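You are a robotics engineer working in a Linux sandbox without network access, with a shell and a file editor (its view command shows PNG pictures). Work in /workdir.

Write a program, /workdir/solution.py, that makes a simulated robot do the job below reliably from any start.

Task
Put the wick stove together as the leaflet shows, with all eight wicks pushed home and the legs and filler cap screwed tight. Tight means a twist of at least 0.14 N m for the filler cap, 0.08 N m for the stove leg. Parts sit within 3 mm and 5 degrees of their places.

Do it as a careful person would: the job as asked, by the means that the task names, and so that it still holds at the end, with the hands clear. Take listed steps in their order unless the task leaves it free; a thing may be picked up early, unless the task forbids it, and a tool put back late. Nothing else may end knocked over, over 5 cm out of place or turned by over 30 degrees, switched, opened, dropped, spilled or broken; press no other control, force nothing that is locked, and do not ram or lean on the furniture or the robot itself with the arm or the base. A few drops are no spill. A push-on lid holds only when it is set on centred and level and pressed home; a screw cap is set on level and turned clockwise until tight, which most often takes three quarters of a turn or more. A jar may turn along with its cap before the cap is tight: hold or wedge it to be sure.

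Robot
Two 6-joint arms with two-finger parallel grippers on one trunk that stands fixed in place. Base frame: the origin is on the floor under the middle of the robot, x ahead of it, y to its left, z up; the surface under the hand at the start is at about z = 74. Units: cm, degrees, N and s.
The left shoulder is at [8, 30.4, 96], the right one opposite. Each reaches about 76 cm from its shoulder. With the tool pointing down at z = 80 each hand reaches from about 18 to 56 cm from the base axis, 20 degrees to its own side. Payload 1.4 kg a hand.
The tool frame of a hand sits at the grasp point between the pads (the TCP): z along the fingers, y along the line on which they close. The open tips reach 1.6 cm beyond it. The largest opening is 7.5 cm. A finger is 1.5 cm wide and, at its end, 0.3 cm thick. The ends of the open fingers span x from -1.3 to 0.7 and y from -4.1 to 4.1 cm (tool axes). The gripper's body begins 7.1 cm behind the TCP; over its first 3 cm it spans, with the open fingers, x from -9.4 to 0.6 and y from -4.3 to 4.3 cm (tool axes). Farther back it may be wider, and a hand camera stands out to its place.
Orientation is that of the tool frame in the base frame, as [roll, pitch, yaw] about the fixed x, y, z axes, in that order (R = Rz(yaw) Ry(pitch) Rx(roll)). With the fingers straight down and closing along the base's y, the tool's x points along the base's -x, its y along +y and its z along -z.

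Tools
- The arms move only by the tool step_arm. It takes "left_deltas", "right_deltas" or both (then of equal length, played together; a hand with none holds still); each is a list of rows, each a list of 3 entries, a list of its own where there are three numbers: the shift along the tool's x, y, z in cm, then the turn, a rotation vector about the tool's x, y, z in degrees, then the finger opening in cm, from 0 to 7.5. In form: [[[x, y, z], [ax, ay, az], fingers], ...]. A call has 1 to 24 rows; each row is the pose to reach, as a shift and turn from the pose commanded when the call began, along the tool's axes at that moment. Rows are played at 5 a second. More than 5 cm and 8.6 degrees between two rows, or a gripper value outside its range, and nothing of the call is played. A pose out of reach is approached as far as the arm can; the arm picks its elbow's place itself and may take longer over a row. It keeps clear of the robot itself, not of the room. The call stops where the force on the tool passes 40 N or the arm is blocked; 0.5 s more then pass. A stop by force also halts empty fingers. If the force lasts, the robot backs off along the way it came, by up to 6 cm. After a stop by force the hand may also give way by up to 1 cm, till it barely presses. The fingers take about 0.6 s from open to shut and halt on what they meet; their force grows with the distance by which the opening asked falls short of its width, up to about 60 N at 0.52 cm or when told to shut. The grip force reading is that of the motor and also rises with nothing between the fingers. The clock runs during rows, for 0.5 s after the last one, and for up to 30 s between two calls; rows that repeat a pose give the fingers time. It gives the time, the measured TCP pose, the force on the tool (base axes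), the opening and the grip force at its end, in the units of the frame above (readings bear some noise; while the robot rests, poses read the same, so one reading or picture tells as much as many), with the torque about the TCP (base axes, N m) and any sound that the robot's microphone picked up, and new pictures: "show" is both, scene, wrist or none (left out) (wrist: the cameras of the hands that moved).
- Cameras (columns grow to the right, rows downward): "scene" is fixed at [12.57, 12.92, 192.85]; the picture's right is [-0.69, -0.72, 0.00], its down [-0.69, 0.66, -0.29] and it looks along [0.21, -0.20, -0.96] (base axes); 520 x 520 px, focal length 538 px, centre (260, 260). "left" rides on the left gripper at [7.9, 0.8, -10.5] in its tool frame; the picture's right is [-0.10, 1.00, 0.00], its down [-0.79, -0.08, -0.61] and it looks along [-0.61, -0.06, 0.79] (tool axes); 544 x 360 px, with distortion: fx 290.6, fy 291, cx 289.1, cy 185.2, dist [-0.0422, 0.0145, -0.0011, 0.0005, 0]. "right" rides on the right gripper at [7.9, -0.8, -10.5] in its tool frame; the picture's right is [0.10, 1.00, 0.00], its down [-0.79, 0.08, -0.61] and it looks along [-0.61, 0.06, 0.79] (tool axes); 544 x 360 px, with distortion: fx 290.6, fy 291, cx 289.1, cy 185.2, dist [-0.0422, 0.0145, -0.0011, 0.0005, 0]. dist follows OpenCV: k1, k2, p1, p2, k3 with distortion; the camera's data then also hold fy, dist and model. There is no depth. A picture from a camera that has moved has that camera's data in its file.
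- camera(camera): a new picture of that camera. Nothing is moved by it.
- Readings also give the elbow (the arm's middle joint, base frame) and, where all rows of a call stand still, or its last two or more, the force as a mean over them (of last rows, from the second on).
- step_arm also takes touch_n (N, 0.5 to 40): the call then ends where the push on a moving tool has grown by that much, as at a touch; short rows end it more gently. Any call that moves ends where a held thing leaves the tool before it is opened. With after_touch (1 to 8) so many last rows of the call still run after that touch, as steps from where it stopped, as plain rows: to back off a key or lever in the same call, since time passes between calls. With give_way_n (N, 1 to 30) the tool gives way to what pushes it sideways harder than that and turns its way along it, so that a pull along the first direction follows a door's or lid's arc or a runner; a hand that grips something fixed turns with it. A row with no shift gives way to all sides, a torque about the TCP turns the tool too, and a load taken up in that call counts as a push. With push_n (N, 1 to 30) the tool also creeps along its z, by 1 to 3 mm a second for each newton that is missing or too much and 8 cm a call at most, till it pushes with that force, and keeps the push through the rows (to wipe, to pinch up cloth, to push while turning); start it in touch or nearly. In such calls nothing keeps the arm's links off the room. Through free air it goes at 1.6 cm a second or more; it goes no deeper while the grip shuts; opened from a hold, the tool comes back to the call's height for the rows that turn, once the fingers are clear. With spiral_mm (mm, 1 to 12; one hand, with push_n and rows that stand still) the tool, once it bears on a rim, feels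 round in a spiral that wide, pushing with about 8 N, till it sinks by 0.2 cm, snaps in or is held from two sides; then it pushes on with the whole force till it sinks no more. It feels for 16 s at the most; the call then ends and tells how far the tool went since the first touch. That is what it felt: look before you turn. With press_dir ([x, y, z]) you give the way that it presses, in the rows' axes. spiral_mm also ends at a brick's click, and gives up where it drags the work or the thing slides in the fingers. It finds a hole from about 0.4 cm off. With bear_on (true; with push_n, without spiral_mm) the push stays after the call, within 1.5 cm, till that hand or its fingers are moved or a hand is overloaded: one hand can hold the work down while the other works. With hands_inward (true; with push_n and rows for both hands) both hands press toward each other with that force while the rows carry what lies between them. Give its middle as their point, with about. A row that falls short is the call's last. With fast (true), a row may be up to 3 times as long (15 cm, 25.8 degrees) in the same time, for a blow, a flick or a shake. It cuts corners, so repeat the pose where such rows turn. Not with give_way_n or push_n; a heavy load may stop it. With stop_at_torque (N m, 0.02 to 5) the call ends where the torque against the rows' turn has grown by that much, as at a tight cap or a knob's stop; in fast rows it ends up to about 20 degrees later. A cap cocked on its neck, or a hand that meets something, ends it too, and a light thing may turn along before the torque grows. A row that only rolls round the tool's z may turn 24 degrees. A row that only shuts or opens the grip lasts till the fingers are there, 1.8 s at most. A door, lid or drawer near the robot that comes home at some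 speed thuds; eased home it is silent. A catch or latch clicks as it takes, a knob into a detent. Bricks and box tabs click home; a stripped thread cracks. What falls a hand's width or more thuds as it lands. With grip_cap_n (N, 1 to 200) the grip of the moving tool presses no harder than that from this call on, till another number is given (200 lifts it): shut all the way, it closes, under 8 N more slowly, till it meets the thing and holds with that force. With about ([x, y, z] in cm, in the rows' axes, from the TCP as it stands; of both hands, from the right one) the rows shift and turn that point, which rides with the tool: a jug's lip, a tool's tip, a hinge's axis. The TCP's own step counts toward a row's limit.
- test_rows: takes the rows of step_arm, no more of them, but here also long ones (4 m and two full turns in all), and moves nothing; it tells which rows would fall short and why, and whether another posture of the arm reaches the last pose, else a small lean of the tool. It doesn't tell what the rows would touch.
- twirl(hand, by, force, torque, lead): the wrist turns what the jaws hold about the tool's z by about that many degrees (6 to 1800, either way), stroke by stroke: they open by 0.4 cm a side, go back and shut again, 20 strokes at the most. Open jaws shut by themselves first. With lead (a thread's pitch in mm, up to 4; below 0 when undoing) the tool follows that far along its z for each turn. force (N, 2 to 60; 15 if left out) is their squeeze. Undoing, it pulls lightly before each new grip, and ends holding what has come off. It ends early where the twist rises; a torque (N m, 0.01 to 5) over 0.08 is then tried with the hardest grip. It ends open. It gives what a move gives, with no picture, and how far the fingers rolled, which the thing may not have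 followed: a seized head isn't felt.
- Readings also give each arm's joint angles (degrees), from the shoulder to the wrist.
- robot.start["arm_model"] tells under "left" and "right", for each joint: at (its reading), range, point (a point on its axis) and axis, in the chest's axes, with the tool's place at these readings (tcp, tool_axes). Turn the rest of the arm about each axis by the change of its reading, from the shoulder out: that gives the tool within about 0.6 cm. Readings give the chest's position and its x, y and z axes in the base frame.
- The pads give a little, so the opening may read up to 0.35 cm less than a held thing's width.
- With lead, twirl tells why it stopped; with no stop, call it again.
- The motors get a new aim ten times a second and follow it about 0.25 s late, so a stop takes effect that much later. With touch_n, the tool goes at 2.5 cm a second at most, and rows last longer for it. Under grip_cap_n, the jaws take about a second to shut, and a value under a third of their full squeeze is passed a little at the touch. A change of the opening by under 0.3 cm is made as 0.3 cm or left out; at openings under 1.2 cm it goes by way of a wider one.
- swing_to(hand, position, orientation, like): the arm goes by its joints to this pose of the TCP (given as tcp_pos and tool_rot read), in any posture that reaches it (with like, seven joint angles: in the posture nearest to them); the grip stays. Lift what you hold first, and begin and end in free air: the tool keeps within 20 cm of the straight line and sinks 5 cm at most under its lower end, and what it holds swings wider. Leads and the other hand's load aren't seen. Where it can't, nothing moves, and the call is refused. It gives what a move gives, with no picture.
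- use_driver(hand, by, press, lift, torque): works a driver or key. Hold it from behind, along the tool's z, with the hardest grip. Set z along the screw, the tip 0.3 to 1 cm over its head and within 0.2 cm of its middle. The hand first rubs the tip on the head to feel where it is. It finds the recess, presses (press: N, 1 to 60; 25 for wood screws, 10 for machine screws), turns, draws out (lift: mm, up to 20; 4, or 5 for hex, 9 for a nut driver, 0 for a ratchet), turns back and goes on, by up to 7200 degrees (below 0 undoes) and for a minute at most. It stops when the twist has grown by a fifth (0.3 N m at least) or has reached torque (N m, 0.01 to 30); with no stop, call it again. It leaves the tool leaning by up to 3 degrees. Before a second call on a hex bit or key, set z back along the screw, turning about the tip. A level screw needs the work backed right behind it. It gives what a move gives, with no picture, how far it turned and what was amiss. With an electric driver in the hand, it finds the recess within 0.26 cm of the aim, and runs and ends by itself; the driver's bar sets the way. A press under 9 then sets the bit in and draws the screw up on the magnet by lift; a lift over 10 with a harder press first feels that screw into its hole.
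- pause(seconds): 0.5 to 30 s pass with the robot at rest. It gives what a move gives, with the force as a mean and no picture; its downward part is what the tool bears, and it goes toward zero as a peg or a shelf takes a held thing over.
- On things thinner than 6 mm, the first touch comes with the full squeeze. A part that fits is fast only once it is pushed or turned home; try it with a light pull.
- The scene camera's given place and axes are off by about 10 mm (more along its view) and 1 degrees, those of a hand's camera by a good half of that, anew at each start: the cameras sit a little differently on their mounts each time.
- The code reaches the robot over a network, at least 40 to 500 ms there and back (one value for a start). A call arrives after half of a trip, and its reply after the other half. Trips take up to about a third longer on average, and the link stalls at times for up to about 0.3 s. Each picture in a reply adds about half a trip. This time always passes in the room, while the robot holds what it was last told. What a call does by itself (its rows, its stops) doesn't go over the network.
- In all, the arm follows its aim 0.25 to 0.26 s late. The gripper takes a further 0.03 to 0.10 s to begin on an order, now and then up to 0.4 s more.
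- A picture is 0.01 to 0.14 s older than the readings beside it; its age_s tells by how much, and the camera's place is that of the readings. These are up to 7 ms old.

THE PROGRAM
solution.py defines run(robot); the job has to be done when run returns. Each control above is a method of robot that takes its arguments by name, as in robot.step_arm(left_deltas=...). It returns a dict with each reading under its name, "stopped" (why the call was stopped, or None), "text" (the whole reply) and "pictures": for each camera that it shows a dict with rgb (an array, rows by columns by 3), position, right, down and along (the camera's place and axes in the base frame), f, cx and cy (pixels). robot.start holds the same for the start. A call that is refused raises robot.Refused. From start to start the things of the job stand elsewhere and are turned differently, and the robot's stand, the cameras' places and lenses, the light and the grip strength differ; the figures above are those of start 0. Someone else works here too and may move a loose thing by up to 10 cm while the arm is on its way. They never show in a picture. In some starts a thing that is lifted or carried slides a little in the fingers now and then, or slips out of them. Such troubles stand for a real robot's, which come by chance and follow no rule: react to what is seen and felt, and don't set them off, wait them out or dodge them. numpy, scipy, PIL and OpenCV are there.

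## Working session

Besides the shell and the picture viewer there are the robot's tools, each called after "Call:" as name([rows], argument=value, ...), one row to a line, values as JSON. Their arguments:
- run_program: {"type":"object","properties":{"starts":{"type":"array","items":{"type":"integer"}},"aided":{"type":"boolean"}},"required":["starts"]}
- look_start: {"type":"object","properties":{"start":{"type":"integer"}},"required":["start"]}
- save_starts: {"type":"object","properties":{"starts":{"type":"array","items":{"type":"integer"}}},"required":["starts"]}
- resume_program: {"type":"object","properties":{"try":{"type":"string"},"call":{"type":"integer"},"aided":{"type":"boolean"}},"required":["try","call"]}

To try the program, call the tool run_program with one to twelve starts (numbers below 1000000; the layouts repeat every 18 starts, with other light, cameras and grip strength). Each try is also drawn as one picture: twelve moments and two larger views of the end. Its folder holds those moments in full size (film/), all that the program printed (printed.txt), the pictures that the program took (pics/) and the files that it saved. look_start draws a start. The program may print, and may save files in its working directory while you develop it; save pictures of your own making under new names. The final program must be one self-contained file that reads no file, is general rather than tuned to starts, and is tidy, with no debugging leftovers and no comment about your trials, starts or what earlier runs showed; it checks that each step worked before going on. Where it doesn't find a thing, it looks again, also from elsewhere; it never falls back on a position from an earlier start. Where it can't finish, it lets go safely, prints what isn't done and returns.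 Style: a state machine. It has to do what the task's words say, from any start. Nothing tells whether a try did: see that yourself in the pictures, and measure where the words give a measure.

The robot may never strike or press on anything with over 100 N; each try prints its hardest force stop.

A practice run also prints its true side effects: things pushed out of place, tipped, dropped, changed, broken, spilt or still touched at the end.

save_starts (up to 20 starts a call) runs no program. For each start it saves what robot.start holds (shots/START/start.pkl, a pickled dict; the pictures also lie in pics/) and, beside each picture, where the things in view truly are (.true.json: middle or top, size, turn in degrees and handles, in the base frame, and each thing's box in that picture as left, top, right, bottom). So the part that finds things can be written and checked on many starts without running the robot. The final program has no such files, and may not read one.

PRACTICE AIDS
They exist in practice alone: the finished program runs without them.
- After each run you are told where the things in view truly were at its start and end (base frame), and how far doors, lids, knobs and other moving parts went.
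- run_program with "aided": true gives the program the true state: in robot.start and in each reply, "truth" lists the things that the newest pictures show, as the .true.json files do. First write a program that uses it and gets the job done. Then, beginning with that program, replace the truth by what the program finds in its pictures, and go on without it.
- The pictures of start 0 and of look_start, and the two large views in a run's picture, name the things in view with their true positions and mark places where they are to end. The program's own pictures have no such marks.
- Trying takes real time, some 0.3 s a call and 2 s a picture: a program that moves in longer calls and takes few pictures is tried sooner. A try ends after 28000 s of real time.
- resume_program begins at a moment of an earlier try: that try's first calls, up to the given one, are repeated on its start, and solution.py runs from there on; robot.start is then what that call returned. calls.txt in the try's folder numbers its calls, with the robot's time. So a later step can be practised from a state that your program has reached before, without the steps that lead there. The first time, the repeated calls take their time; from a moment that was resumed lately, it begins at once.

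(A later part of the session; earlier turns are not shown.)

```bash
cd /workdir && cat src/50_handling.py
```

```text
# ---------------------------------------------------------------------------------------------
# Picking up, steering and screwing
# ---------------------------------------------------------------------------------------------


STOPOVER = 12.0  # the price of putting a thing down to grip it anew
STROKE = 130  # the longest turn of the hand in screwing
HANDY_TANK = 47.0  # how far ahead the tank may stand for all its seats to be in easy reach
SLIDING = (1.2, 0.25, 1.2, 1.5, 20.0, 1.5)  # how a thing may shift and turn between the pads
HOVER, PROBE = 0.5, 0.7  # how far above a tight spot a thing is lined up, and how deep it is tried
PECKS = [(0.0, 0)] + [(radius, angle) for radius in (0.22, 0.44) for angle in (0, 180, 60, 240, 120, 300)]


class Plan:
    """Which hand takes a thing how, and the thing's poses (of all that are alike) at both ends."""

    def __init__(self, thing, starts, goals):
        """The cheapest of the ways to hold the thing that both ends have in common."""
        self.thing, self.price, self.direct = thing, np.inf, True
        self.depth, self.turned, self.setbacks = None, 0, 0  # how far the thing has got
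        for hand, grip in filter(goals.get, starts):
            (first, start), (last, goal) = starts[hand, grip], goals[hand, grip]
            if first + last + grip.cost < self.price:
                self.hand, self.grip, self.start, self.goal = hand, grip, start, goal
                self.price = first + last + grip.cost


def offset(kind, T, goal):
    """How far a part's foot is from a goal: sideways, upwards, and in degrees."""
    off = inverse(goal) @ T
    angle = tilt(off) if kind.round else min(gap(off, turn)[1] for turn in kind.turns)
    return norm(off[:2, 3]), off[2, 3], angle


def drawn_back(tool, by):
    """A tool pose moved as steeply up as may be at right angles to the fingers' closing."""
    return shifted(tool, by * unit(UP - tool[:3, 1] * np.clip(tool[2, 1], -0.6, 0.6)))


def ready_pose(kind, grip, T):
    """From where the tool comes down to a grip."""
    return drawn_back(T @ grip.T, kind.height - grip.T[2, 3] + 2.9 if tilt(T) < 45 else kind.lying[2, 3] + 2.6)


class Worker(Looker):
    """The room, with the skills that all steps share."""

    def __init__(self, link):
        super().__init__(link)
        self.work_site = None  # points that the watching hand must see, and tool poses that it must leave free
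        self.shunned = []  # hands and grips that have failed

    # Planning

    def plan(self, things, goal, seat=None):
        """The first move on the cheapest way to bring one of the things to the goal, which may be a seat."""
        kind = things[0].kind
        holds = list(itertools.product(self.hands, kind.grips))
        goals = self.ways(things[0], goal, holds, seat.entry if seat else 3.0, seat)
        best = self.first_move({t: self.ways(t, t.T, holds, self.lift_for(t)) for t in things}, holds, goals)
        for thing in things:
            if best.price == np.inf:
                rough = self.ways(thing, thing.T, itertools.product(self.hands, kind.rough_grips), 3.0)
                handiest = sorted(rough, key=lambda hold: rough[hold][0] + hold[1].cost)[:8]
                best = self.first_move({thing: rough}, holds + handiest, goals)
        if best.price == np.inf:
            things[0].lost = True
            raise Trouble(f"no hand can bring the {kind.name} to its place")
        return best

    def first_move(self, starts, holds, goals):
        """The best plan from the things' starts, straight to the goal or by way of one or two stopovers."""
        plans, some = [Plan(thing, start, goals) for thing, start in starts.items()], next(iter(starts))
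        if any(starts.values()) and min(plan.price for plan in plans) > STOPOVER + 5:
            stops = [(self.ways(some, T, holds, 3.0), price) for T, price in self.stopovers(some.kind)]
            last = [price + Plan(None, stop, goals).price for stop, price in stops]
            for (stop, price), direct in zip(stops, last):
                onward = min([direct] + [price + Plan(None, stop, b).price + end for (b, _), end in zip(stops, last)])
                for thing, start in starts.items():
                    plans.append(Plan(thing, start, stop))
                    plans[-1].price, plans[-1].direct = plans[-1].price + onward, False
        return min(plans, key=lambda plan: plan.price)

    def place_aside(self, plan):
        """The handiest pose in which the held thing can be put down."""
        options = [(extra + price, goal) for T, extra in self.stopovers(plan.thing.kind)
                   for price, goal in self.ways(plan.thing, T, [(plan.hand, plan.grip)], 3.0).values()]
        return min(options, key=lambda option: option[0])[1] if options else None

    def ways(self, thing, T, holds, rise, seat=None):
        """For each hand and grip that can hold the thing at a pose: a price, and the best of all poses alike."""
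        ways, poses = {}, thing.kind.alike(T)
        for hand, grip in holds:
            best = np.inf
            for bound, k in sorted((strain(hand, P @ grip.T, grip.rough), k) for k, P in enumerate(poses)):
                price = self.price(hand, thing, grip, poses[k], rise, seat) if bound < best else np.inf
                if price < best:
                    best, ways[hand, grip] = price, (price, poses[k])
        return ways

    def price(self, hand, thing, grip, T, rise, seat):
        """How awkward and cramped it is to hold the thing so and raise it, and to see and swing it on a seat."""
        tools = [drawn_back(T @ grip.T, height) for height in (0, rise / 2, rise)]
        if tilt(T) > 45 and abs(tools[0][2, 1]) > 0.2 and thing.kind.round:
            return np.inf
        price = max(strain(hand, tool, grip.rough) for tool in tools) + 8 * self.shunned.count((hand, grip))
        if price < np.inf:
            room = self.clearance(hand, tools, grip.opening, [thing], other_arm=False, snug=grip.rough)
            price += max(0, 4 - 4 * room, 5 - 15 * room) if room > (-0.3 if grip.rough else 0.1) else np.inf
        if seat:
            price += 6 * max(0, T[2, 3] + 3.5 - apply(tools[0], hand.mount[:3, 3])[2])
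        if price < np.inf and seat and seat.torque:
            low, high = self.swing(hand, thing, tools[0], T[:3, 3], grip.opening, 15)
            price += 3 * (STROKE / (high - low) - 1) if high - low >= 30 else np.inf
            price += 10 * self.hidden(hand, tools[0], apply(raised(T, 2), thing.kind.halo), [thing])
        return price

    def free_spots(self, radius, count):
        """Level places on and between the boards with nothing near them, handy for both arms first."""
        front = max(board.place[0] for board in self.boards) - 15 + radius
        places = self.ground(self.tank.place, self.tank.place[0] - front, 8, 32)[::5, ::5].reshape(-1, 3)
        rings = [polar(r, a, 0.7) for r in np.arange(0, radius + 3.1, 1.0) for a in range(0, 360, 20)]
        probes = places[:, None] + rings
        free = self.distance(probes.reshape(-1, 3), self.standing()).reshape(len(places), -1).min(1) > 0.6
        places = places[free & (np.ptp(self.level(probes), axis=1) == 0)]
        reach = np.max([np.abs(norm((places - arm_root(hand.side))[:, :2]) - 40) for hand in self.hands], 0)
        spots = []
        for place in places[np.argsort(reach)]:
            if len(spots) < count and all(norm(place - spot) > 8 for spot in spots):
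                spots.append(place)
        return spots

    def stopovers(self, kind):
        """Poses in which a part may be put down for a new grip, each with its price."""
        spots = self.free_spots(kind.radius, 5) if kind is not WICK else []
        stands = [(spot, STOPOVER) for spot in spots]
        if kind is REST:
            stands += [(apply(self.tank.T, polar(8.7, a + b, RING_FOOT + 0.33)), 1.5 * STOPOVER)
                       for a in (0, 120, 240) for b in (-28, 28)]
        stops = [(pose(spot, rot_z(a)), price) for spot, price in stands for a in range(0, 1 if kind.round else 180, 30)]
        if any(tilt(thing.T) > 45 for thing in self.loose(kind)) or kind is WICK:
            stops += [(pose(spot, rot_z(a)) @ kind.lying, 1.2 * STOPOVER)
                      for spot in self.free_spots(max(kind.radius, kind.height / 2), 4)
                      for a in range(0, 180 if kind.reversible else 360, 45)]
        return stops

    def swing(self, hand, thing, tool, axis, opening, step):
        """The angles between which the tool can swing round an upright axis, at most a stroke apart."""
        def free(angle):
            T = about(axis, rot_z(angle)) @ tool
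            return (strain(hand, T) < np.inf
                    and self.clearance(hand, [T], opening, [thing], other_arm=False) > 0.15)

        ends, ways = {-step: 0, step: 0}, [-step, step]
        while ways and ends[step] - ends[-step] + step <= STROKE:
            way = ways.pop(0)
            if free(ends[way] + way):
                ends[way] += way
                ways.append(way)
        return ends[-step], ends[step]

    def on_stove(self, thing):
        return norm((thing.place - self.tank.place)[:2]) < 10

    def lift_for(self, thing):
        """How far a thing must come up to be free of what it stands in."""
        if self.on_stove(thing):
            return max(3.0, 1.0 + max(t.place[2] + t.kind.height for t in self.things if t.fitted) - thing.place[2])
        return 4.5 if thing.kind in (WICK, LEG) else 3.0

    # Picking up and letting go

    def make_way(self, hand, tools):
        """Parks the other hand unless it is well clear of this one at the tool poses."""
        other = self.other(hand)
        balls = np.stack([arm_balls(hand.side, T, WIDEST) for T in tools])
        if arms_apart(balls, arm_balls(other.side, other.tool, other.opening)) < 4:
            self.park(other)

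    def move(self, hand, goal, within=0.3):
        """Travels to the goal, and has the other hand make way if need be."""
        self.make_way(hand, [goal])
        path = self.route(hand, goal)
        if path is None:
            self.park(self.other(hand))
        self.travel(hand, goal, within, path)

    def locate(self, plan):
        """Looks at the thing from just above, or else from near there, till its pose is sure."""
        thing, hand, grip = plan.thing, plan.hand, plan.grip
        thing.T, hand.asked, misses = plan.start, grip.opening, 0
        self.make_way(hand, [thing.T @ grip.T])
        for _ in range(4):
            self.move(hand, self.vantage(hand, thing, ready_pose(thing.kind, grip, thing.T), 0.4 * misses))
            before = thing.T
            if not self.look_at(thing, hand):
                thing.T, misses = before, misses + 1
            elif np.dot(gap(before @ grip.T, thing.T @ grip.T), (1, 0.15)) < 0.7:
                return
            if misses == 2:
                thing.lost = True
                self.blanks.append((thing.kind, thing.middle))
                raise Trouble(f"the {thing.kind.name} is not where it was")

    def grasp(self, plan):
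        thing, hand, grip = plan.thing, plan.hand, plan.grip
        above, tool = ready_pose(thing.kind, grip, thing.T), thing.T @ grip.T
        if hand.joints_for(tool)[1] < -2 or self.clearance(hand, [tool], grip.opening, [thing], snug=True) < -0.5:
            raise Trouble(f"the {thing.kind.name} cannot be gripped that way")
        if gap(hand.tool, above)[0] > 1.5:
            hand.asked += 1.2 * (self.clearance(hand, [tool], grip.opening + 1.2, [thing]) > 0.2)
            self.move(hand, above)
        hand.glide([between(above, tool, 0.15), tool], 1.0, 0.15)
        width = hand.grip(0)
        if not max(0.05, grip.width - 0.45) < width < grip.width + grip.slack + 0.45:
            thing.lost = True
            raise Trouble(f"the fingers missed the {thing.kind.name}")
        thing.T = tool @ grip.hold
        hand.load, hand.hold, hand.held_width = thing, inverse(hand.tool) @ thing.T, width
        hand.hold[1, 3], hand.sure_hold = grip.hold[1, 3], hand.hold

    def let_go(self, hand, opening, rise):
        here, hand.load = hand.tool, None
        hand.follow([here])
        hand.grip(opening)
        if gap(hand.aim, hand.read)[0] > 0.5:
            hand.aim = hand.read
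        hand.follow([raised(here, rise)], 1.5)

    def put_down(self, plan):
        """Sets the held thing down on a level surface."""
        hand, thing, tool = plan.hand, plan.thing, plan.goal @ plan.grip.T
        self.move(hand, drawn_back(tool, 4.5 if thing.kind is WICK else 2.5))
        match([hand.shot()], [thing], [0.4, 0.05, 0.4, 1, 5, 5], 0.75, 6, hand.tool, 14,
              others=self.scenery(hand, [thing]))
        hand.hold = inverse(hand.tool) @ thing.T
        down = (tool @ hand.hold)[:3, :3] @ plan.goal[2, :3]
        goal = pose(plan.goal[:3, 3], turn_onto(unit(down), UP) @ (tool @ hand.hold)[:3, :3])
        hand.glide([raised(goal @ inverse(hand.hold), 0.8)], 1.0, 0.2)
        hand.follow([raised(goal @ inverse(hand.hold), -0.35)], step=0.4, rest=1)
        self.let_go(hand, plan.grip.opening, 3.5)
        thing.T = goal

    def way_in(self):
        """How far the tank should come nearer, without passing the table's edge."""
        return self.tank.place[0] - max(HANDY_TANK, self.table_edge() + 11)

    def draw_tank_near(self):
        """Pulls a far tank in by its neck, as far as the way is free."""
        tank, rim = self.tank, np.array([polar(10, a, 0.8) for a in range(90, 271, 10)])

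        def run(angle):
            steps = np.arange(0.0, self.way_in(), 0.5)
            gaps = [self.distance(tank.place + rim + polar(d, angle), self.standing([tank])).min() for d in steps]
            return 0.5 * len(list(itertools.takewhile(lambda room: room > min(0.7, gaps[0] - 0.1), gaps)))

        angle = max((180, 172, 188, 164, 196), key=run)
        if run(angle) < 3:
            return
        neck, way = Thing(TANK_NECK, tank.T @ pose(NECK - UP)), polar(run(angle), angle)
        holds = list(itertools.product(self.hands, TANK_NECK.grips))
        self.things.remove(tank)
        plan = Plan(neck, *(self.ways(neck, T, holds, 3.0) for T in (neck.T, shifted(neck.T, way))))
        self.things.append(tank)
        if plan.price < np.inf:
            hand, tool = plan.hand, plan.start @ plan.grip.T
            hand.asked = plan.grip.opening
            self.move(hand, raised(tool, 3.0))
            self.follow_stove(hand)
            tool = shifted(tool, apply(tank.T, NECK - UP) - neck.place)
            hand.glide([raised(tool, 2.0), tool], 1.0, 0.15)
            hand.grip(0)
            before = hand.tool
            hand.follow([shifted(tool, way)], 0.8, rest=2)
            tank.T = shifted(tank.T, (hand.tool - before)[:3, 3] * (1, 1, 0))
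            self.let_go(hand, plan.grip.opening, 5.0)
            self.find_stove(hand)

    # Steering by eye

    def watch(self, hand, anew=False):
        """Sets the other hand to see the work from the side, across the line of sight from this hand."""
        watcher, (points, tools) = self.other(hand), self.work_site
        middle, distance = points.mean(0), 20 + 0.7 * np.ptp(points, axis=0).max()
        balls = np.stack([arm_balls(hand.side, T, hand.opening + 2) for T in tools])
        eye = apply(tools[0], hand.mount[:3, 3])

        def cost(T):
            room = arms_apart(balls, arm_balls(watcher.side, T, WIDEST))
            camera = apply(T, watcher.mount[:3, 3])
            crossing = abs(sind(heading(middle - camera) - heading(middle - eye)))
            clutter = np.mean(self.leaflet.cast(camera, unit(points - camera))[1] == PAPER)
            stale = anew and gap(T, watcher.tool)[0] < 8
            return 6 * (1 - crossing) + max(0, 7 - room) + 4 * clutter + 3 * stale if room > 4 else np.inf

        watcher.asked = WIDEST
        views = self.viewpoints(watcher, points, [hand.load], distance, 50, cost)
        best = list(itertools.islice(views, 1))
        if anew or not best or np.dot(gap(best[0], watcher.tool), (1, 0.15)) > 9 or cost(watcher.tool) > cost(best[0]) + 1:
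            self.go_to_any(watcher, itertools.chain(best, views))

    def two_views(self, hand):
        """Shots of the work from the hand and from the watching hand, set right by the stove."""
        own = self.anchored(hand)[0]
        for loose in (1.0, 1.5, 2.0):
            side, anchored = self.anchored(self.other(hand), loose)
            if anchored:
                return [own, side]
            self.watch(hand, anew=True)
        raise Trouble("the stove is not where it was")

    def sight(self, thing, hand):
        """Where the cameras see a thing in or under a hand, in relation to the stove; None if they do not."""
        shots = self.two_views(hand)
        tool = shots[0].T @ inverse(hand.mount)
        others = [t for t in self.things if t.shape and t is not thing] + gripper_bodies(tool, hand.opening)
        lean, pivot = (1.5, pose(tool[:3, 3])) if hand.load else (0.5, pose(thing.middle))
        usual = np.array([0.25, 0.25, 0.25, lean, lean, FLAT if thing.kind.round else 1.5])
        last = tool @ hand.hold if hand.load else thing.T
        guesses = [(last, usual, pivot, 3, (8, 0)), (last, 3.5 * usual, pivot, 3, (28, 10))]
        if hand.load:
            guesses = [(tool @ hand.sure_hold, *guesses[0][1:]), *guesses, (last, SLIDING, tool, 12, (28, 10))]
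        best, seen, slid = Fit(np.eye(4), 0.0, 0), None, False
        for k, (T, spread, frame, tries, jump) in enumerate(guesses):
            body = Body(thing.shape, T)
            outcome = match(shots, [body], spread, 0.7, tries, frame, others=others, jump=jump)
            if outcome.good(max(0.45, best.agreement + 0.1), 5 if hand.load and spread is usual else 12):
                best, seen, slid = outcome, body.T, k > 0
            if best.agreement > (0.72 if hand.load and k == 0 else 0.6):
                break
        if seen is not None and hand.load:
            hand.hold = inverse(tool) @ seen
            hand.sure_hold = hand.hold if slid else hand.sure_hold
            thing.T = hand.tool @ hand.hold
        return seen

    def pose_to_bring(self, hand, goal):
        """Looks at the held thing. Gives the tool pose that brings it to the goal, and the way left."""
        thing = hand.load
        seen = self.sight(thing, hand)
        hand.check_load()
        if seen is None:
            raise Trouble(f"the {thing.kind.name} is not seen in the fingers")
        if thing.kind.round:
            goal = pose(goal[:3, 3], turn_onto(seen[:3, 2], goal[:3, 2]) @ seen[:3, :3])
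        return goal @ inverse(seen) @ hand.tool, offset(thing.kind, seen, goal)

    def steer(self, hand, goal, within):
        """Brings the held thing to the goal by eye. Gives the tool's pose for that."""
        for _ in range(4):
            tool, (aside, height, angle) = self.pose_to_bring(hand, goal)
            if aside < within and abs(height) < 0.6 and angle < 1.5:
                break
            hand.glide([raised(tool, max(0, min(height, 0.8))), tool], 1.0, 0.15)
        hand.settle(tool, 0.15)
        return tool

    def thread(self, hand, mouth, depth):
        """Brings the held thing past a tight spot, which it meets at the pose mouth, a depth above its seat.

        A thing that catches there is lifted and tried a little aside. Gives the tool's pose at the mouth.
        """
        unsure = heading(mouth[:3, 3] - apply(self.other(hand).tool, self.other(hand).mount[:3, 3]))
        for radius, angle in PECKS:
            aim = shifted(mouth, polar(radius, unsure + angle))
            tool = raised(self.steer(hand, raised(aim, HOVER), 0.2), -HOVER)
            allowed = 0.27 + max(0.0, PROBE - depth)
            for harder in (False, True):
                hand.settle(hand.braced(raised(tool, -PROBE - 0.4)) if harder else raised(tool, -PROBE), 0.15, 0.3)
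                short = hand.tool[2, 3] - tool[2, 3] + PROBE
                upright, (aside, height, lean) = self.pose_to_bring(hand, raised(mouth, -PROBE))
                if short < allowed and aside < 0.6 and height + hand.load.kind.radius * sind(lean) < allowed + 0.15:
                    return raised(upright, PROBE)
                if height > PROBE - 0.05 or aside > 0.6:
                    break
            hand.follow([raised(tool, HOVER + 0.2)], 1.0)
        raise Trouble(f"the {hand.load.kind.name} does not go in")

    @staticmethod
    def lower(hand, end, beyond):
        """Lets the held thing down to the tool pose, and tells what is left of the way."""
        hand.follow([raised(end, -beyond)], step=0.5, rest=1, touch_n=16)
        hand.check_load()
        return hand.tool[2, 3] - end[2, 3]

    @staticmethod
    def push_home(hand, depth):
        """Works the held thing down a tube, with a wiggle against binding. Tells what is left of the depth."""
        end, left = raised(hand.tool, -depth), [np.inf, np.inf, depth]
        while True:
            stopped = hand.settle(hand.braced(raised(end, max(left[-1] - 1.5, -0.7))), 0.3)
            left.append(hand.tool[2, 3] - end[2, 3])
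            home = left[-1] < 0.1 and left[-2] < 0.8 or left[-2] < 0.4
            if stopped or home or hand.force[2] > 28 or left[-4] - left[-1] < 0.15:
                return left[-1]

    # Screwing

    def screw(self, hand, thing, grip, torque):
        """Turns the held thing clockwise, stroke by stroke, till fresh grips turn it no further."""
        start, axis = raised(thing.T @ grip.T, -0.15), thing.place
        low, high = self.swing(hand, thing, start, axis, grip.opening, 5)
        hand.load, stops = None, 0

        def arc(a, b, tool=start):
            return [about(axis, rot_z(x)) @ tool for x in np.linspace(a, b, 16)[1:]]

        hand.follow(arc(0, low, raised(hand.tool, -0.3)), stop_at_torque=2 * torque)
        angle = heading((hand.tool @ inverse(start))[:3, 0])
        total = -angle
        for _ in range(2200 // max(30, int(high - low))):
            hand.grip(grip.opening)
            back = min(high, max(angle, low + 45)) if stops else high
            hand.follow(arc(angle, back), turn=24, fast=True)
            hand.grip(0)
            quick = total + back - low < 900 and not stops
            stopped = hand.follow(arc(back, low), turn=18 if quick else 4 if stops else 8, fast=quick,
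                                  stop_at_torque=torque * (2 if stops else 1))
            if abs(hand.opening - grip.width) > 0.45 or stopped and "torque" not in stopped:
                raise Trouble(f"the fingers lost the {thing.kind.name}")
            angle = heading((hand.tool @ inverse(start))[:3, 0])
            total, stops = total + back - angle, stops + 1 if stopped else 0
            if stops >= 3 and back - angle < 30:
                return total
        hand.load, hand.hold = thing, grip.hold
        raise Trouble(f"the {thing.kind.name} does not come tight")
```

```bash
cd /workdir && cat src/40_looking.py
```

```text
# ---------------------------------------------------------------------------------------------
# Finding and measuring things
# ---------------------------------------------------------------------------------------------

NEARLY_SHUT = 1.3
FIELD = (0.85, 0.58)  # half the width and height of a picture, in focal lengths
FLAT = 0.01  # the spread of what a level surface settles


def strain(hand, T, snug=False):
    """How awkward a tool pose is for an arm; infinite where it is out of reach."""
    q, leeway = hand.joints_for(T)
    if leeway < (0.3 if snug else 3):
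        return np.inf
    return max(0, 15 - leeway, 36 - 8 * leeway) / 4 + max(0, q[0] - 50) / 5 + (q[5] / 60) ** 2 + ((q[4] - 90) / 35) ** 2


def view_pose(hand, point, distance, yaw, pitch, aside=24.0):
    """The tool pose from which the camera sees the point in front of the fingertips."""
    R = tool_rotation(yaw, pitch)
    return pose(point - R @ (hand.mount[:3, 3] + distance * np.array([-sind(aside), 0, cosd(aside)])), R)


def facing(T):
    """The direction, in plan, in which a tool looks."""
    return heading(T[:3, 2] - T[:3, 0])


def levelled(T):
    return pose((T[0, 3], T[1, 3], TABLE), rot_z(heading(T[:3, 0])))


class Looker(Room):
    """The room, with the means to find out what is in it."""

    def __init__(self, link):
        super().__init__([Hand(link, "left"), Hand(link, "right")])
        self.tank, self.rack, self.leaflet, self.boards = None, None, None, []
        self.blanks = []  # kinds and places of things that were not there on a closer look

    def loose(self, kind):
        return [t for t in self.things if t.kind is kind and not t.fitted]

    def missing(self, kind):
        return COUNTS[kind] - sum(t.kind is kind for t in self.things)

    def nearest_hand(self, point):
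        return min(self.hands, key=lambda hand: norm(arm_root(hand.side) - point))

    def level(self, points):
        """The height of the table or the board under each of the points."""
        inside = np.reshape(points, (-1, 3)) * (1, 1, 0) + (0, 0, TABLE + 0.5)
        on_board = np.zeros(len(inside), bool)
        for board in self.boards:
            on_board |= board.kind.solid.distance(apply(inverse(board.T), inside)) < 0
        return np.where(on_board, BOARD, TABLE).reshape(np.shape(points)[:-1])

    def table_edge(self):
        return min([board.place[0] - 20.5 for board in self.boards], default=0)

    def ground(self, middle, before, behind, aside):
        """A grid of places on the table and the boards."""
        front = max(self.table_edge(), middle[0] - before)
        places = grid((front, middle[1] - aside), (middle[0] + behind, middle[1] + aside))
        places[..., 2] = self.level(places)
        return places

    def cover(self):
        blocks = [t for t in self.things if t.kind in (RACK, WICK_BOARD, RING_BOARD)]
        return Cover([t for t in self.things if t.shape and t not in blocks], blocks + [BEAM])

    def scenery(self, hand, without=()):
        """What may hide something from a hand's camera."""
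        other = self.other(hand)
        things = [t for t in self.things if t.shape and t not in without]
        return things + gripper_bodies(other.tool, other.opening) + [BEAM]

    # Where to look from

    def park(self, hand):
        side = -MIRROR[hand.side]
        goal = pose((22, side * 52, 103), tool_rotation(side * 45, 10))
        if gap(hand.tool, goal)[0] > 3:
            self.travel(hand, goal, 1.0)

    def hidden(self, hand, T, points, without=()):
        """The share of the points that a hand's camera would not see from the tool pose."""
        eye, ahead = apply(T, hand.mount[:3, 3]), apply(inverse(T @ hand.mount), points)
        bodies = self.scenery(hand, without) + gripper_bodies(T, hand.asked)
        behind = cast_all(bodies, eye, unit(points - eye))[0] < norm(points - eye) - 0.8
        return np.mean(behind | (np.abs(ahead[:, :2]) > ahead[:, 2:] * FIELD).any(1))

    def viewpoints(self, hand, points, without, distance, slant, cost):
        """Free tool poses from which the points are in sight, best first."""
        middle, options = points.mean(0), []
        for far, yaw, pitch in itertools.product((0, 4, 9, 15), range(-90, 91, 18), range(0, 61, 10)):
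            T = view_pose(hand, middle, distance + far, bearing(hand.side, middle) + yaw, pitch)
            price = strain(hand, T) + far / 4 + ((pitch + 24 - slant) / 15) ** 2
            if price < np.inf:
                options.append((price + cost(T), len(options), T, False))
        heapq.heapify(options)
        while options and options[0][0] < np.inf:
            price, index, T, checked = heapq.heappop(options)
            if checked:
                yield T
            elif self.clearance(hand, [T], WIDEST) > 2.0:
                heapq.heappush(options, (price + 15 * self.hidden(hand, T, points, without), index, T, True))

    def vantage(self, hand, thing, T, change):
        """A free tool pose from which a thing is in sight, as like T as may be after some change from 0 to 1."""
        points = apply(thing.T, thing.kind.hull)
        points = points[np.argsort(norm(points - T[:3, 3]))[:12]]
        for share in np.linspace(change, 1, 400):
            x = share * self.chance.uniform(-1, 1, 6) * (12, 12, 12, 25, 25, 70)
            V = pose(T[:3, 3] + x[:3], from_rotvec(x[3:]) @ T[:3, :3])
            if (strain(hand, V) < np.inf and self.hidden(hand, V, points, [thing]) < 0.3
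                    and (share == 0 or self.clearance(hand, [V], hand.asked) > 1)):
                return V
        return T

    def go_to_any(self, hand, poses, tries=6):
        for T in itertools.islice(poses, tries):
            path = self.route(hand, T)
            if path is not None:
                return hand.glide(path, within=0.8)
        raise Trouble(f"the {hand.side} hand finds no place to look from")

    def sweep(self, hand, places, count):
        """Takes pictures, each from where most is in sight of the places seen least so far."""
        self.park(self.other(hand))
        hand.grip(NEARLY_SHUT)
        stride = max(1, min(places.shape[:2]) // 14)
        points = np.vstack([places[::stride, ::stride] + z * UP for z in (1, 9)])
        model, cover, views = hand.shot(), self.cover(), []
        model.beside_fingers()
        for target in self.chance.choice(points.reshape(-1, 3), 900):
            distance, turn, pitch = self.chance.uniform((24, -100, -15), (50, 100, 35))
            T = view_pose(hand, target, distance, bearing(hand.side, target) + turn, pitch)
            if len(views) < 200 and strain(hand, T) < 4 and self.clearance(hand, [T], NEARLY_SHUT) > 2.5:
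                views.append((T, cover.sight(model.from_pose(T @ hand.mount), points)))
        chosen, seen, shots = [], 0.0, []
        while views and len(chosen) < count:
            T, sight = max(views, key=lambda view: (view[1] * np.exp(-1.2 * seen)).sum())
            views = [view for view in views if gap(view[0] @ hand.mount, T @ hand.mount)[0] > 8]
            chosen.append(T)
            seen = seen + sight
        while chosen:
            T = chosen.pop(int(np.argmin([np.dot(gap(hand.tool, T), (1, 0.4)) for T in chosen])))
            path = self.route(hand, T)
            if path is not None:
                hand.glide(path, within=0.8)
                shots.append(hand.shot())
        return shots

    # What the pictures show

    def peaks(self, kind, sketch, shots, places):
        """The poses at which the shots show a sketch, best first, each with its score."""
        scores = sketch.evidence(shots, places, self.cover())
        best = scores.max(0)
        for other, place in self.blanks:
            best[(norm((places - place)[..., :2]) < 2) & (other is kind)] *= 0.7
        while best.max() > sketch.least:
            index = np.unravel_index(best.argmax(), best.shape)
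            yield best[index], shifted(sketch.postures[scores[:, index[0], index[1]].argmax()], places[index])
            best[norm((places - places[index])[..., :2]) < 2.4] = 0

    def has_room(self, thing):
        """Whether no other part is known to be where this thing would be."""
        rivals = [t for t in self.things if t.kind in COUNTS or t is self.tank]
        return thing.kind not in COUNTS or self.distance(thing.middle[None] + 0.6 * UP, rivals)[0] > 0.3 and all(
            norm(thing.middle - t.middle) > 1 + t.kind.radius for t in rivals if t.kind is thing.kind)

    def spot(self, kind, shots, places, count=1):
        """Adds up to so many things of a kind that the shots show at the places, and that bear a closer look."""
        found = []
        for sketch in itertools.takewhile(lambda _: len(found) < count, SKETCHES[kind]):
            peaks = itertools.islice(self.peaks(kind, sketch, shots, places), count + 5)
            merits, measured = {Thing(kind, T): score for score, T in peaks}, []
            while len(found) < count and max(merits.values(), default=0) > sketch.least:
                thing = max(merits, key=merits.get)
                if not self.has_room(thing) or thing in found:
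                    del merits[thing]
                elif thing in measured:
                    self.things.append(thing)
                    found.append(thing)
                else:
                    merits[thing] *= self.measure(thing, shots)
                    measured.append(thing)
        return found

    def laid_flat(self, thing):
        """The pose of a thing if it did not lean."""
        lean = wrap(tilt(thing.T), 90)
        if abs(lean) < 3:
            return thing.T
        T = about(thing.middle, from_rotvec(lean * unit(np.cross(thing.T[:3, 2], UP)))) @ thing.T
        fall = apply(T, thing.kind.hull)[:, 2].min() - self.level(thing.middle)
        return raised(T, -fall * (fall < 1.1))

    def settled(self, thing):
        """The pose of a thing after a straight fall."""
        return raised(thing.T, self.level(thing.middle) - apply(thing.T, thing.kind.hull)[:, 2].min())

    def pin_down(self, thing, shots, doubt, others, jump):
        """Fits a thing to the shots, as resting flat or, if that agrees much better, as leaning.

        doubt: how far it may be off sideways, upwards and in its turn. Tells how well the edges agree.
        """
        (slide, rise, turn), upright, flat = doubt, tilt(thing.T) < 45, self.laid_flat(thing)
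        spin = FLAT if thing.kind.round and upright else turn
        ends = (0, 180) if thing.kind is LEG and not upright else (0,)
        stances = [(about(thing.middle, rot_z(a)) @ flat, (slide, slide, rise, 0.3, 0.3, spin), 0.0) for a in ends]
        stances += [(thing.T, (slide, slide, 0.5, 10, 10, spin), 0.15)] * (thing.kind in COUNTS)
        best, pivot = 0.0, pose(thing.middle)
        for (T, spread, handicap), shape in itertools.product(stances, thing.kind.guises):
            if handicap and best > 0.6:
                break
            body = Body(shape, T)
            outcome = match(shots, [body], spread, 0.7, 3, pivot, jump, others=others)
            if outcome.good(best + handicap):
                best, thing.T = outcome.agreement - handicap, body.T
        return best

    def measure(self, thing, shots):
        """Fits a thing that was just spotted to the shots that show it best. Tells how well they agree."""
        marks, cover = apply(thing.T, thing.kind.hull)[None], self.cover()
        shots = sorted(shots, key=lambda shot: -cover.sight(shot, marks).mean())
        shots = shots[:3 if thing.kind in COUNTS else 6]
        others = [t for t in self.things if t.shape]
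        if thing.kind in (TANK, RING):
            body = Body(SKETCHES[thing.kind][0].shape, thing.T)
            match(shots, [body], [0.7, 0.7, 0.5, 2, 2, FLAT], others=others, jump=8)
            trials = [Body(thing.shape, body.T @ pose(R=rot_z(a))) for a in range(0, 360 // len(thing.kind.turns), 10)]
            marks = [fit(shots[:1], [trial], [0.3, 0.3, 0.3, 1, 1, 6], others, reaches=(6, 4, 2)) for trial in trials]
            thing.T = trials[int(np.argmax([mark.agreement for mark in marks]))].T
        return self.pin_down(thing, shots, (0.6, 0.02, 8), others, 6)

    def search(self, kind, middle, likely=()):
        """Looks for a missing thing: at the likely poses, round the middle, then all over the table."""
        hand = self.nearest_hand(middle)
        wide = self.ground(self.tank.place, 30, 32, 62)
        halves = {h: np.array_split(wide, 2, 1)[h.side == "left"] for h in self.hands}
        for hand, places, views in ((hand, self.ground(middle, 14, 14, 14), 4), (hand, halves[hand], 6),
                                    (self.other(hand), halves[self.other(hand)], 6)):
            shots = self.sweep(hand, places, views)
            for thing in filter(self.has_room, [Thing(kind, T) for T in likely]):
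                if self.measure(thing, shots) > 0.45 and self.has_room(thing):
                    return self.things.append(thing)
            if self.spot(kind, shots, places, self.missing(kind)):
                return None
        self.blanks = []
        raise Trouble(f"no {kind.name} is to be found")

    def homes(self, kind):
        """The poses at which parts of a kind are stored."""
        if kind is WICK:
            return [self.rack.T @ hole for hole in RACK_HOLES]
        return [self.boards[0].T @ stand for stand in LEG_STANDS] if kind is LEG else []

    def in_rack(self, thing):
        return thing.kind is WICK and self.distance(apply(thing.T, [2 * UP]), [self.rack])[0] < 0

    def look_at(self, thing, hand):
        """Sets a thing to where a hand's camera sees it. Tells whether it does."""
        shot, doubt, jump = hand.shot(), (0.6, 0.15, 4), 22
        if self.in_rack(thing):
            group = [self.rack, *filter(self.in_rack, self.things)]
            bodies = [Body(t.shape, raised(t.T, BOARD - self.rack.place[2])) for t in group]
            if match([shot], bodies, (0.6, 0.6, 0.04, FLAT, FLAT, 0.6), 0.7, 3, pose(thing.middle), jump,
                     others=self.scenery(hand, group)).good():
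                doubt, jump = (0.15, 0.05, 4), 6
                for member, body in zip(group, bodies):
                    member.T = body.T
        return self.pin_down(thing, [shot], doubt, self.scenery(hand, [thing]), jump) > 0.42

    # The first survey

    def find_tank(self):
        middle = np.array([46.0, 8.0, TABLE])
        self.things = [Thing(UNSEEN, pose(middle - (7, 0, 0)))]
        for hand, aside in itertools.product(self.hands, (20, 35)):
            for shot in self.sweep(hand, self.ground(middle, 14, 16, aside), 2):
                for tank in self.spot(TANK, [shot], self.ground(middle, 22, 24, aside + 10)):
                    if match([shot], [tank], [1, 1, 1, 3, 3, 3], frame=pose(tank.middle), jump=10).good(0.65, 100):
                        tank.T, tank.fitted = levelled(about(shot.eye, turn_onto(tank.T[:3, 2], UP)) @ tank.T), True
                        self.tank, self.things = tank, [tank, Thing(UNSEEN, pose(tank.place))]
                        return
                    self.things.remove(tank)
        raise Trouble("no tank is to be found")

    def circle_tank(self, hand):
        """Pictures of the tank from several sides."""
        self.park(self.other(hand))
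        hand.asked, points, shots = WIDEST, apply(self.tank.T, TUBES + STUDS), []
        for turn, slant, distance in ((-45, 35, 24), (-30, 60, 24), (0, 35, 28), (30, 60, 24), (45, 35, 24)):
            yaw = bearing(hand.side, self.tank.place) - MIRROR[hand.side] * turn
            self.go_to_any(hand, self.viewpoints(hand, points, [self.tank], distance, slant,
                                                 lambda T: (wrap(facing(T) - yaw) / 15) ** 2))
            shots.append(hand.shot())
        return shots

    def measure_arms(self, shots):
        """Calibrates both arms on the shots that show the tank."""
        sightings = []
        for shot in map(reposed, shots):
            body = Body(TANK.shape, self.tank.T)
            if shot.shows(shot.project(self.tank.middle), 20) and match(
                    [shot], [body], [1, 1, 1, 3, 3, 3], 0.75, 6, raised(body.T, 8), jump=60,
                    reaches=(8, 5, 3.5, 2.5, 2, 2)).good(0.68, 150):
                sightings.append((*shot.taken[:2], inverse(shot.T) @ body.T))
        if any(sum(hand is seer for seer, _, _ in sightings) < 3 for hand in self.hands):
            raise Trouble("the tank is not seen well enough to calibrate the arms")
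        self.tank.T = calibrate(self.hands, sightings, self.tank.T)

    def survey(self):
        """Finds the tank, calibrates the arms, and finds all that stands on the table."""
        self.boards, shots = [], []
        self.find_tank()
        for hand in self.hands:
            shots += self.circle_tank(hand)
            if not hand.find_mount(shots[-5:]):
                raise Trouble(f"the {hand.side} camera does not show its fingers")
            shots += self.sweep(hand, self.ground(self.tank.place - (0, 24 * MIRROR[hand.side], 0), 22, 20, 28), 6)
        self.measure_arms(shots)
        self.take_stock([reposed(shot) for shot in shots])

    def take_stock(self, shots):
        centre, unseen = self.tank.place, self.things.pop()
        for kind, x, y in ((RING_BOARD, 0, 27), (WICK_BOARD, 0, -29), (LEAFLET, 21, 0)):
            found = self.spot(kind, shots, grid(centre + (x - 12, y - 12, 0), centre + (x + 12, y + 12, 0)))
            if not found:
                self.things.append(unseen)
                raise Trouble(f"the {kind.name} is not to be found")
            found[0].T = levelled(found[0].T)
            self.boards += found * (kind is not LEAFLET)
        self.leaflet, self.rack = self.things[-1], Thing(RACK, self.boards[1].T @ RACK_ON_BOARD)
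        self.things += [self.rack] + [Thing(kind, T) for kind in COUNTS for T in self.homes(kind)]
        places = self.ground(centre, 30, 26, 56)
        for attempt in range(3):
            for kind in filter(self.missing, COUNTS):
                self.spot(kind, shots, places, self.missing(kind))
            if attempt == 2 or not any(self.missing(kind) for kind in COUNTS if kind is not REST):
                return
            self.things.append(unseen)
            for hand, half in zip(self.hands, np.array_split(places, 2, 1)[::-1]):
                shots += self.sweep(hand, half, 3)
            self.things.remove(unseen)

    # The stove as a landmark

    def anchored(self, hand, loose=1.0):
        """A picture whose camera pose is set right by the stove, and whether enough of that showed."""
        shot, stove = hand.shot(), [t for t in self.things if t.fitted and t.kind is not WICK]
        marks, turn = [t for t in stove if t.kind is RING] or [t for t in stove if t.kind in (TANK, CAP, LEG)], 0.6
        if len(Edges(shot, marks[:1], self.scenery(hand, marks[:1]))) < 60:
            marks, turn = stove, 0.2
        spread = loose * np.array([0.4, 0.4, 0.4, turn, turn, 1.3 * turn])
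        outcome = match([shot], [Body(t.shape, t.T) for t in marks], spread, 0.66, 3, pose(marks[0].middle + 3 * UP),
                        others=self.scenery(hand, marks), jump=int(10 * loose))
        if outcome.good(0.5, 25):
            shot.T = inverse(outcome.motion) @ shot.T
        return shot, outcome.good(0.5, 25)

    def move_stove(self, T):
        motion = levelled(T) @ inverse(self.tank.T)
        for thing in self.things:
            if thing.fitted:
                thing.T = motion @ thing.T

    def follow_stove(self, hand):
        """Notes how far the stove has been pushed about, as a hand's camera sees it."""
        shot, anchored = self.anchored(hand, 2.0)
        if not anchored:
            return self.find_stove(hand)
        self.move_stove(hand.tool @ hand.mount @ inverse(shot.T) @ self.tank.T)

    def find_stove(self, hand):
        """Looks for the stove when it may have been moved or turned far."""
        stove = [t for t in self.things if t.fitted]
        hand.asked, points = WIDEST, apply(self.tank.T, TUBES + STUDS)
        for distance, slant in ((30, 45), (40, 35)):
            self.go_to_any(hand, self.viewpoints(hand, points, stove, distance, slant, lambda T: 0.0))
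            shot, bodies = hand.shot(), [Body(t.shape, t.T) for t in stove]
            for spread in ([2, 2, 0.2, 0.3, 0.3, 10], [8, 8, 0.2, 0.3, 0.3, 30]):
                outcome = match([shot], bodies, spread, 0.66, 25, pose(self.tank.middle),
                                others=self.scenery(hand, stove), jump=40, reaches=(8, 5, 3.5, 2.5, 2, 2))
                if outcome.good(0.62, 100):
                    return self.move_stove(outcome.motion @ self.tank.T)
                bodies = [Body(t.shape, t.T) for t in stove]
        raise Trouble("the stove is not where it was")
```

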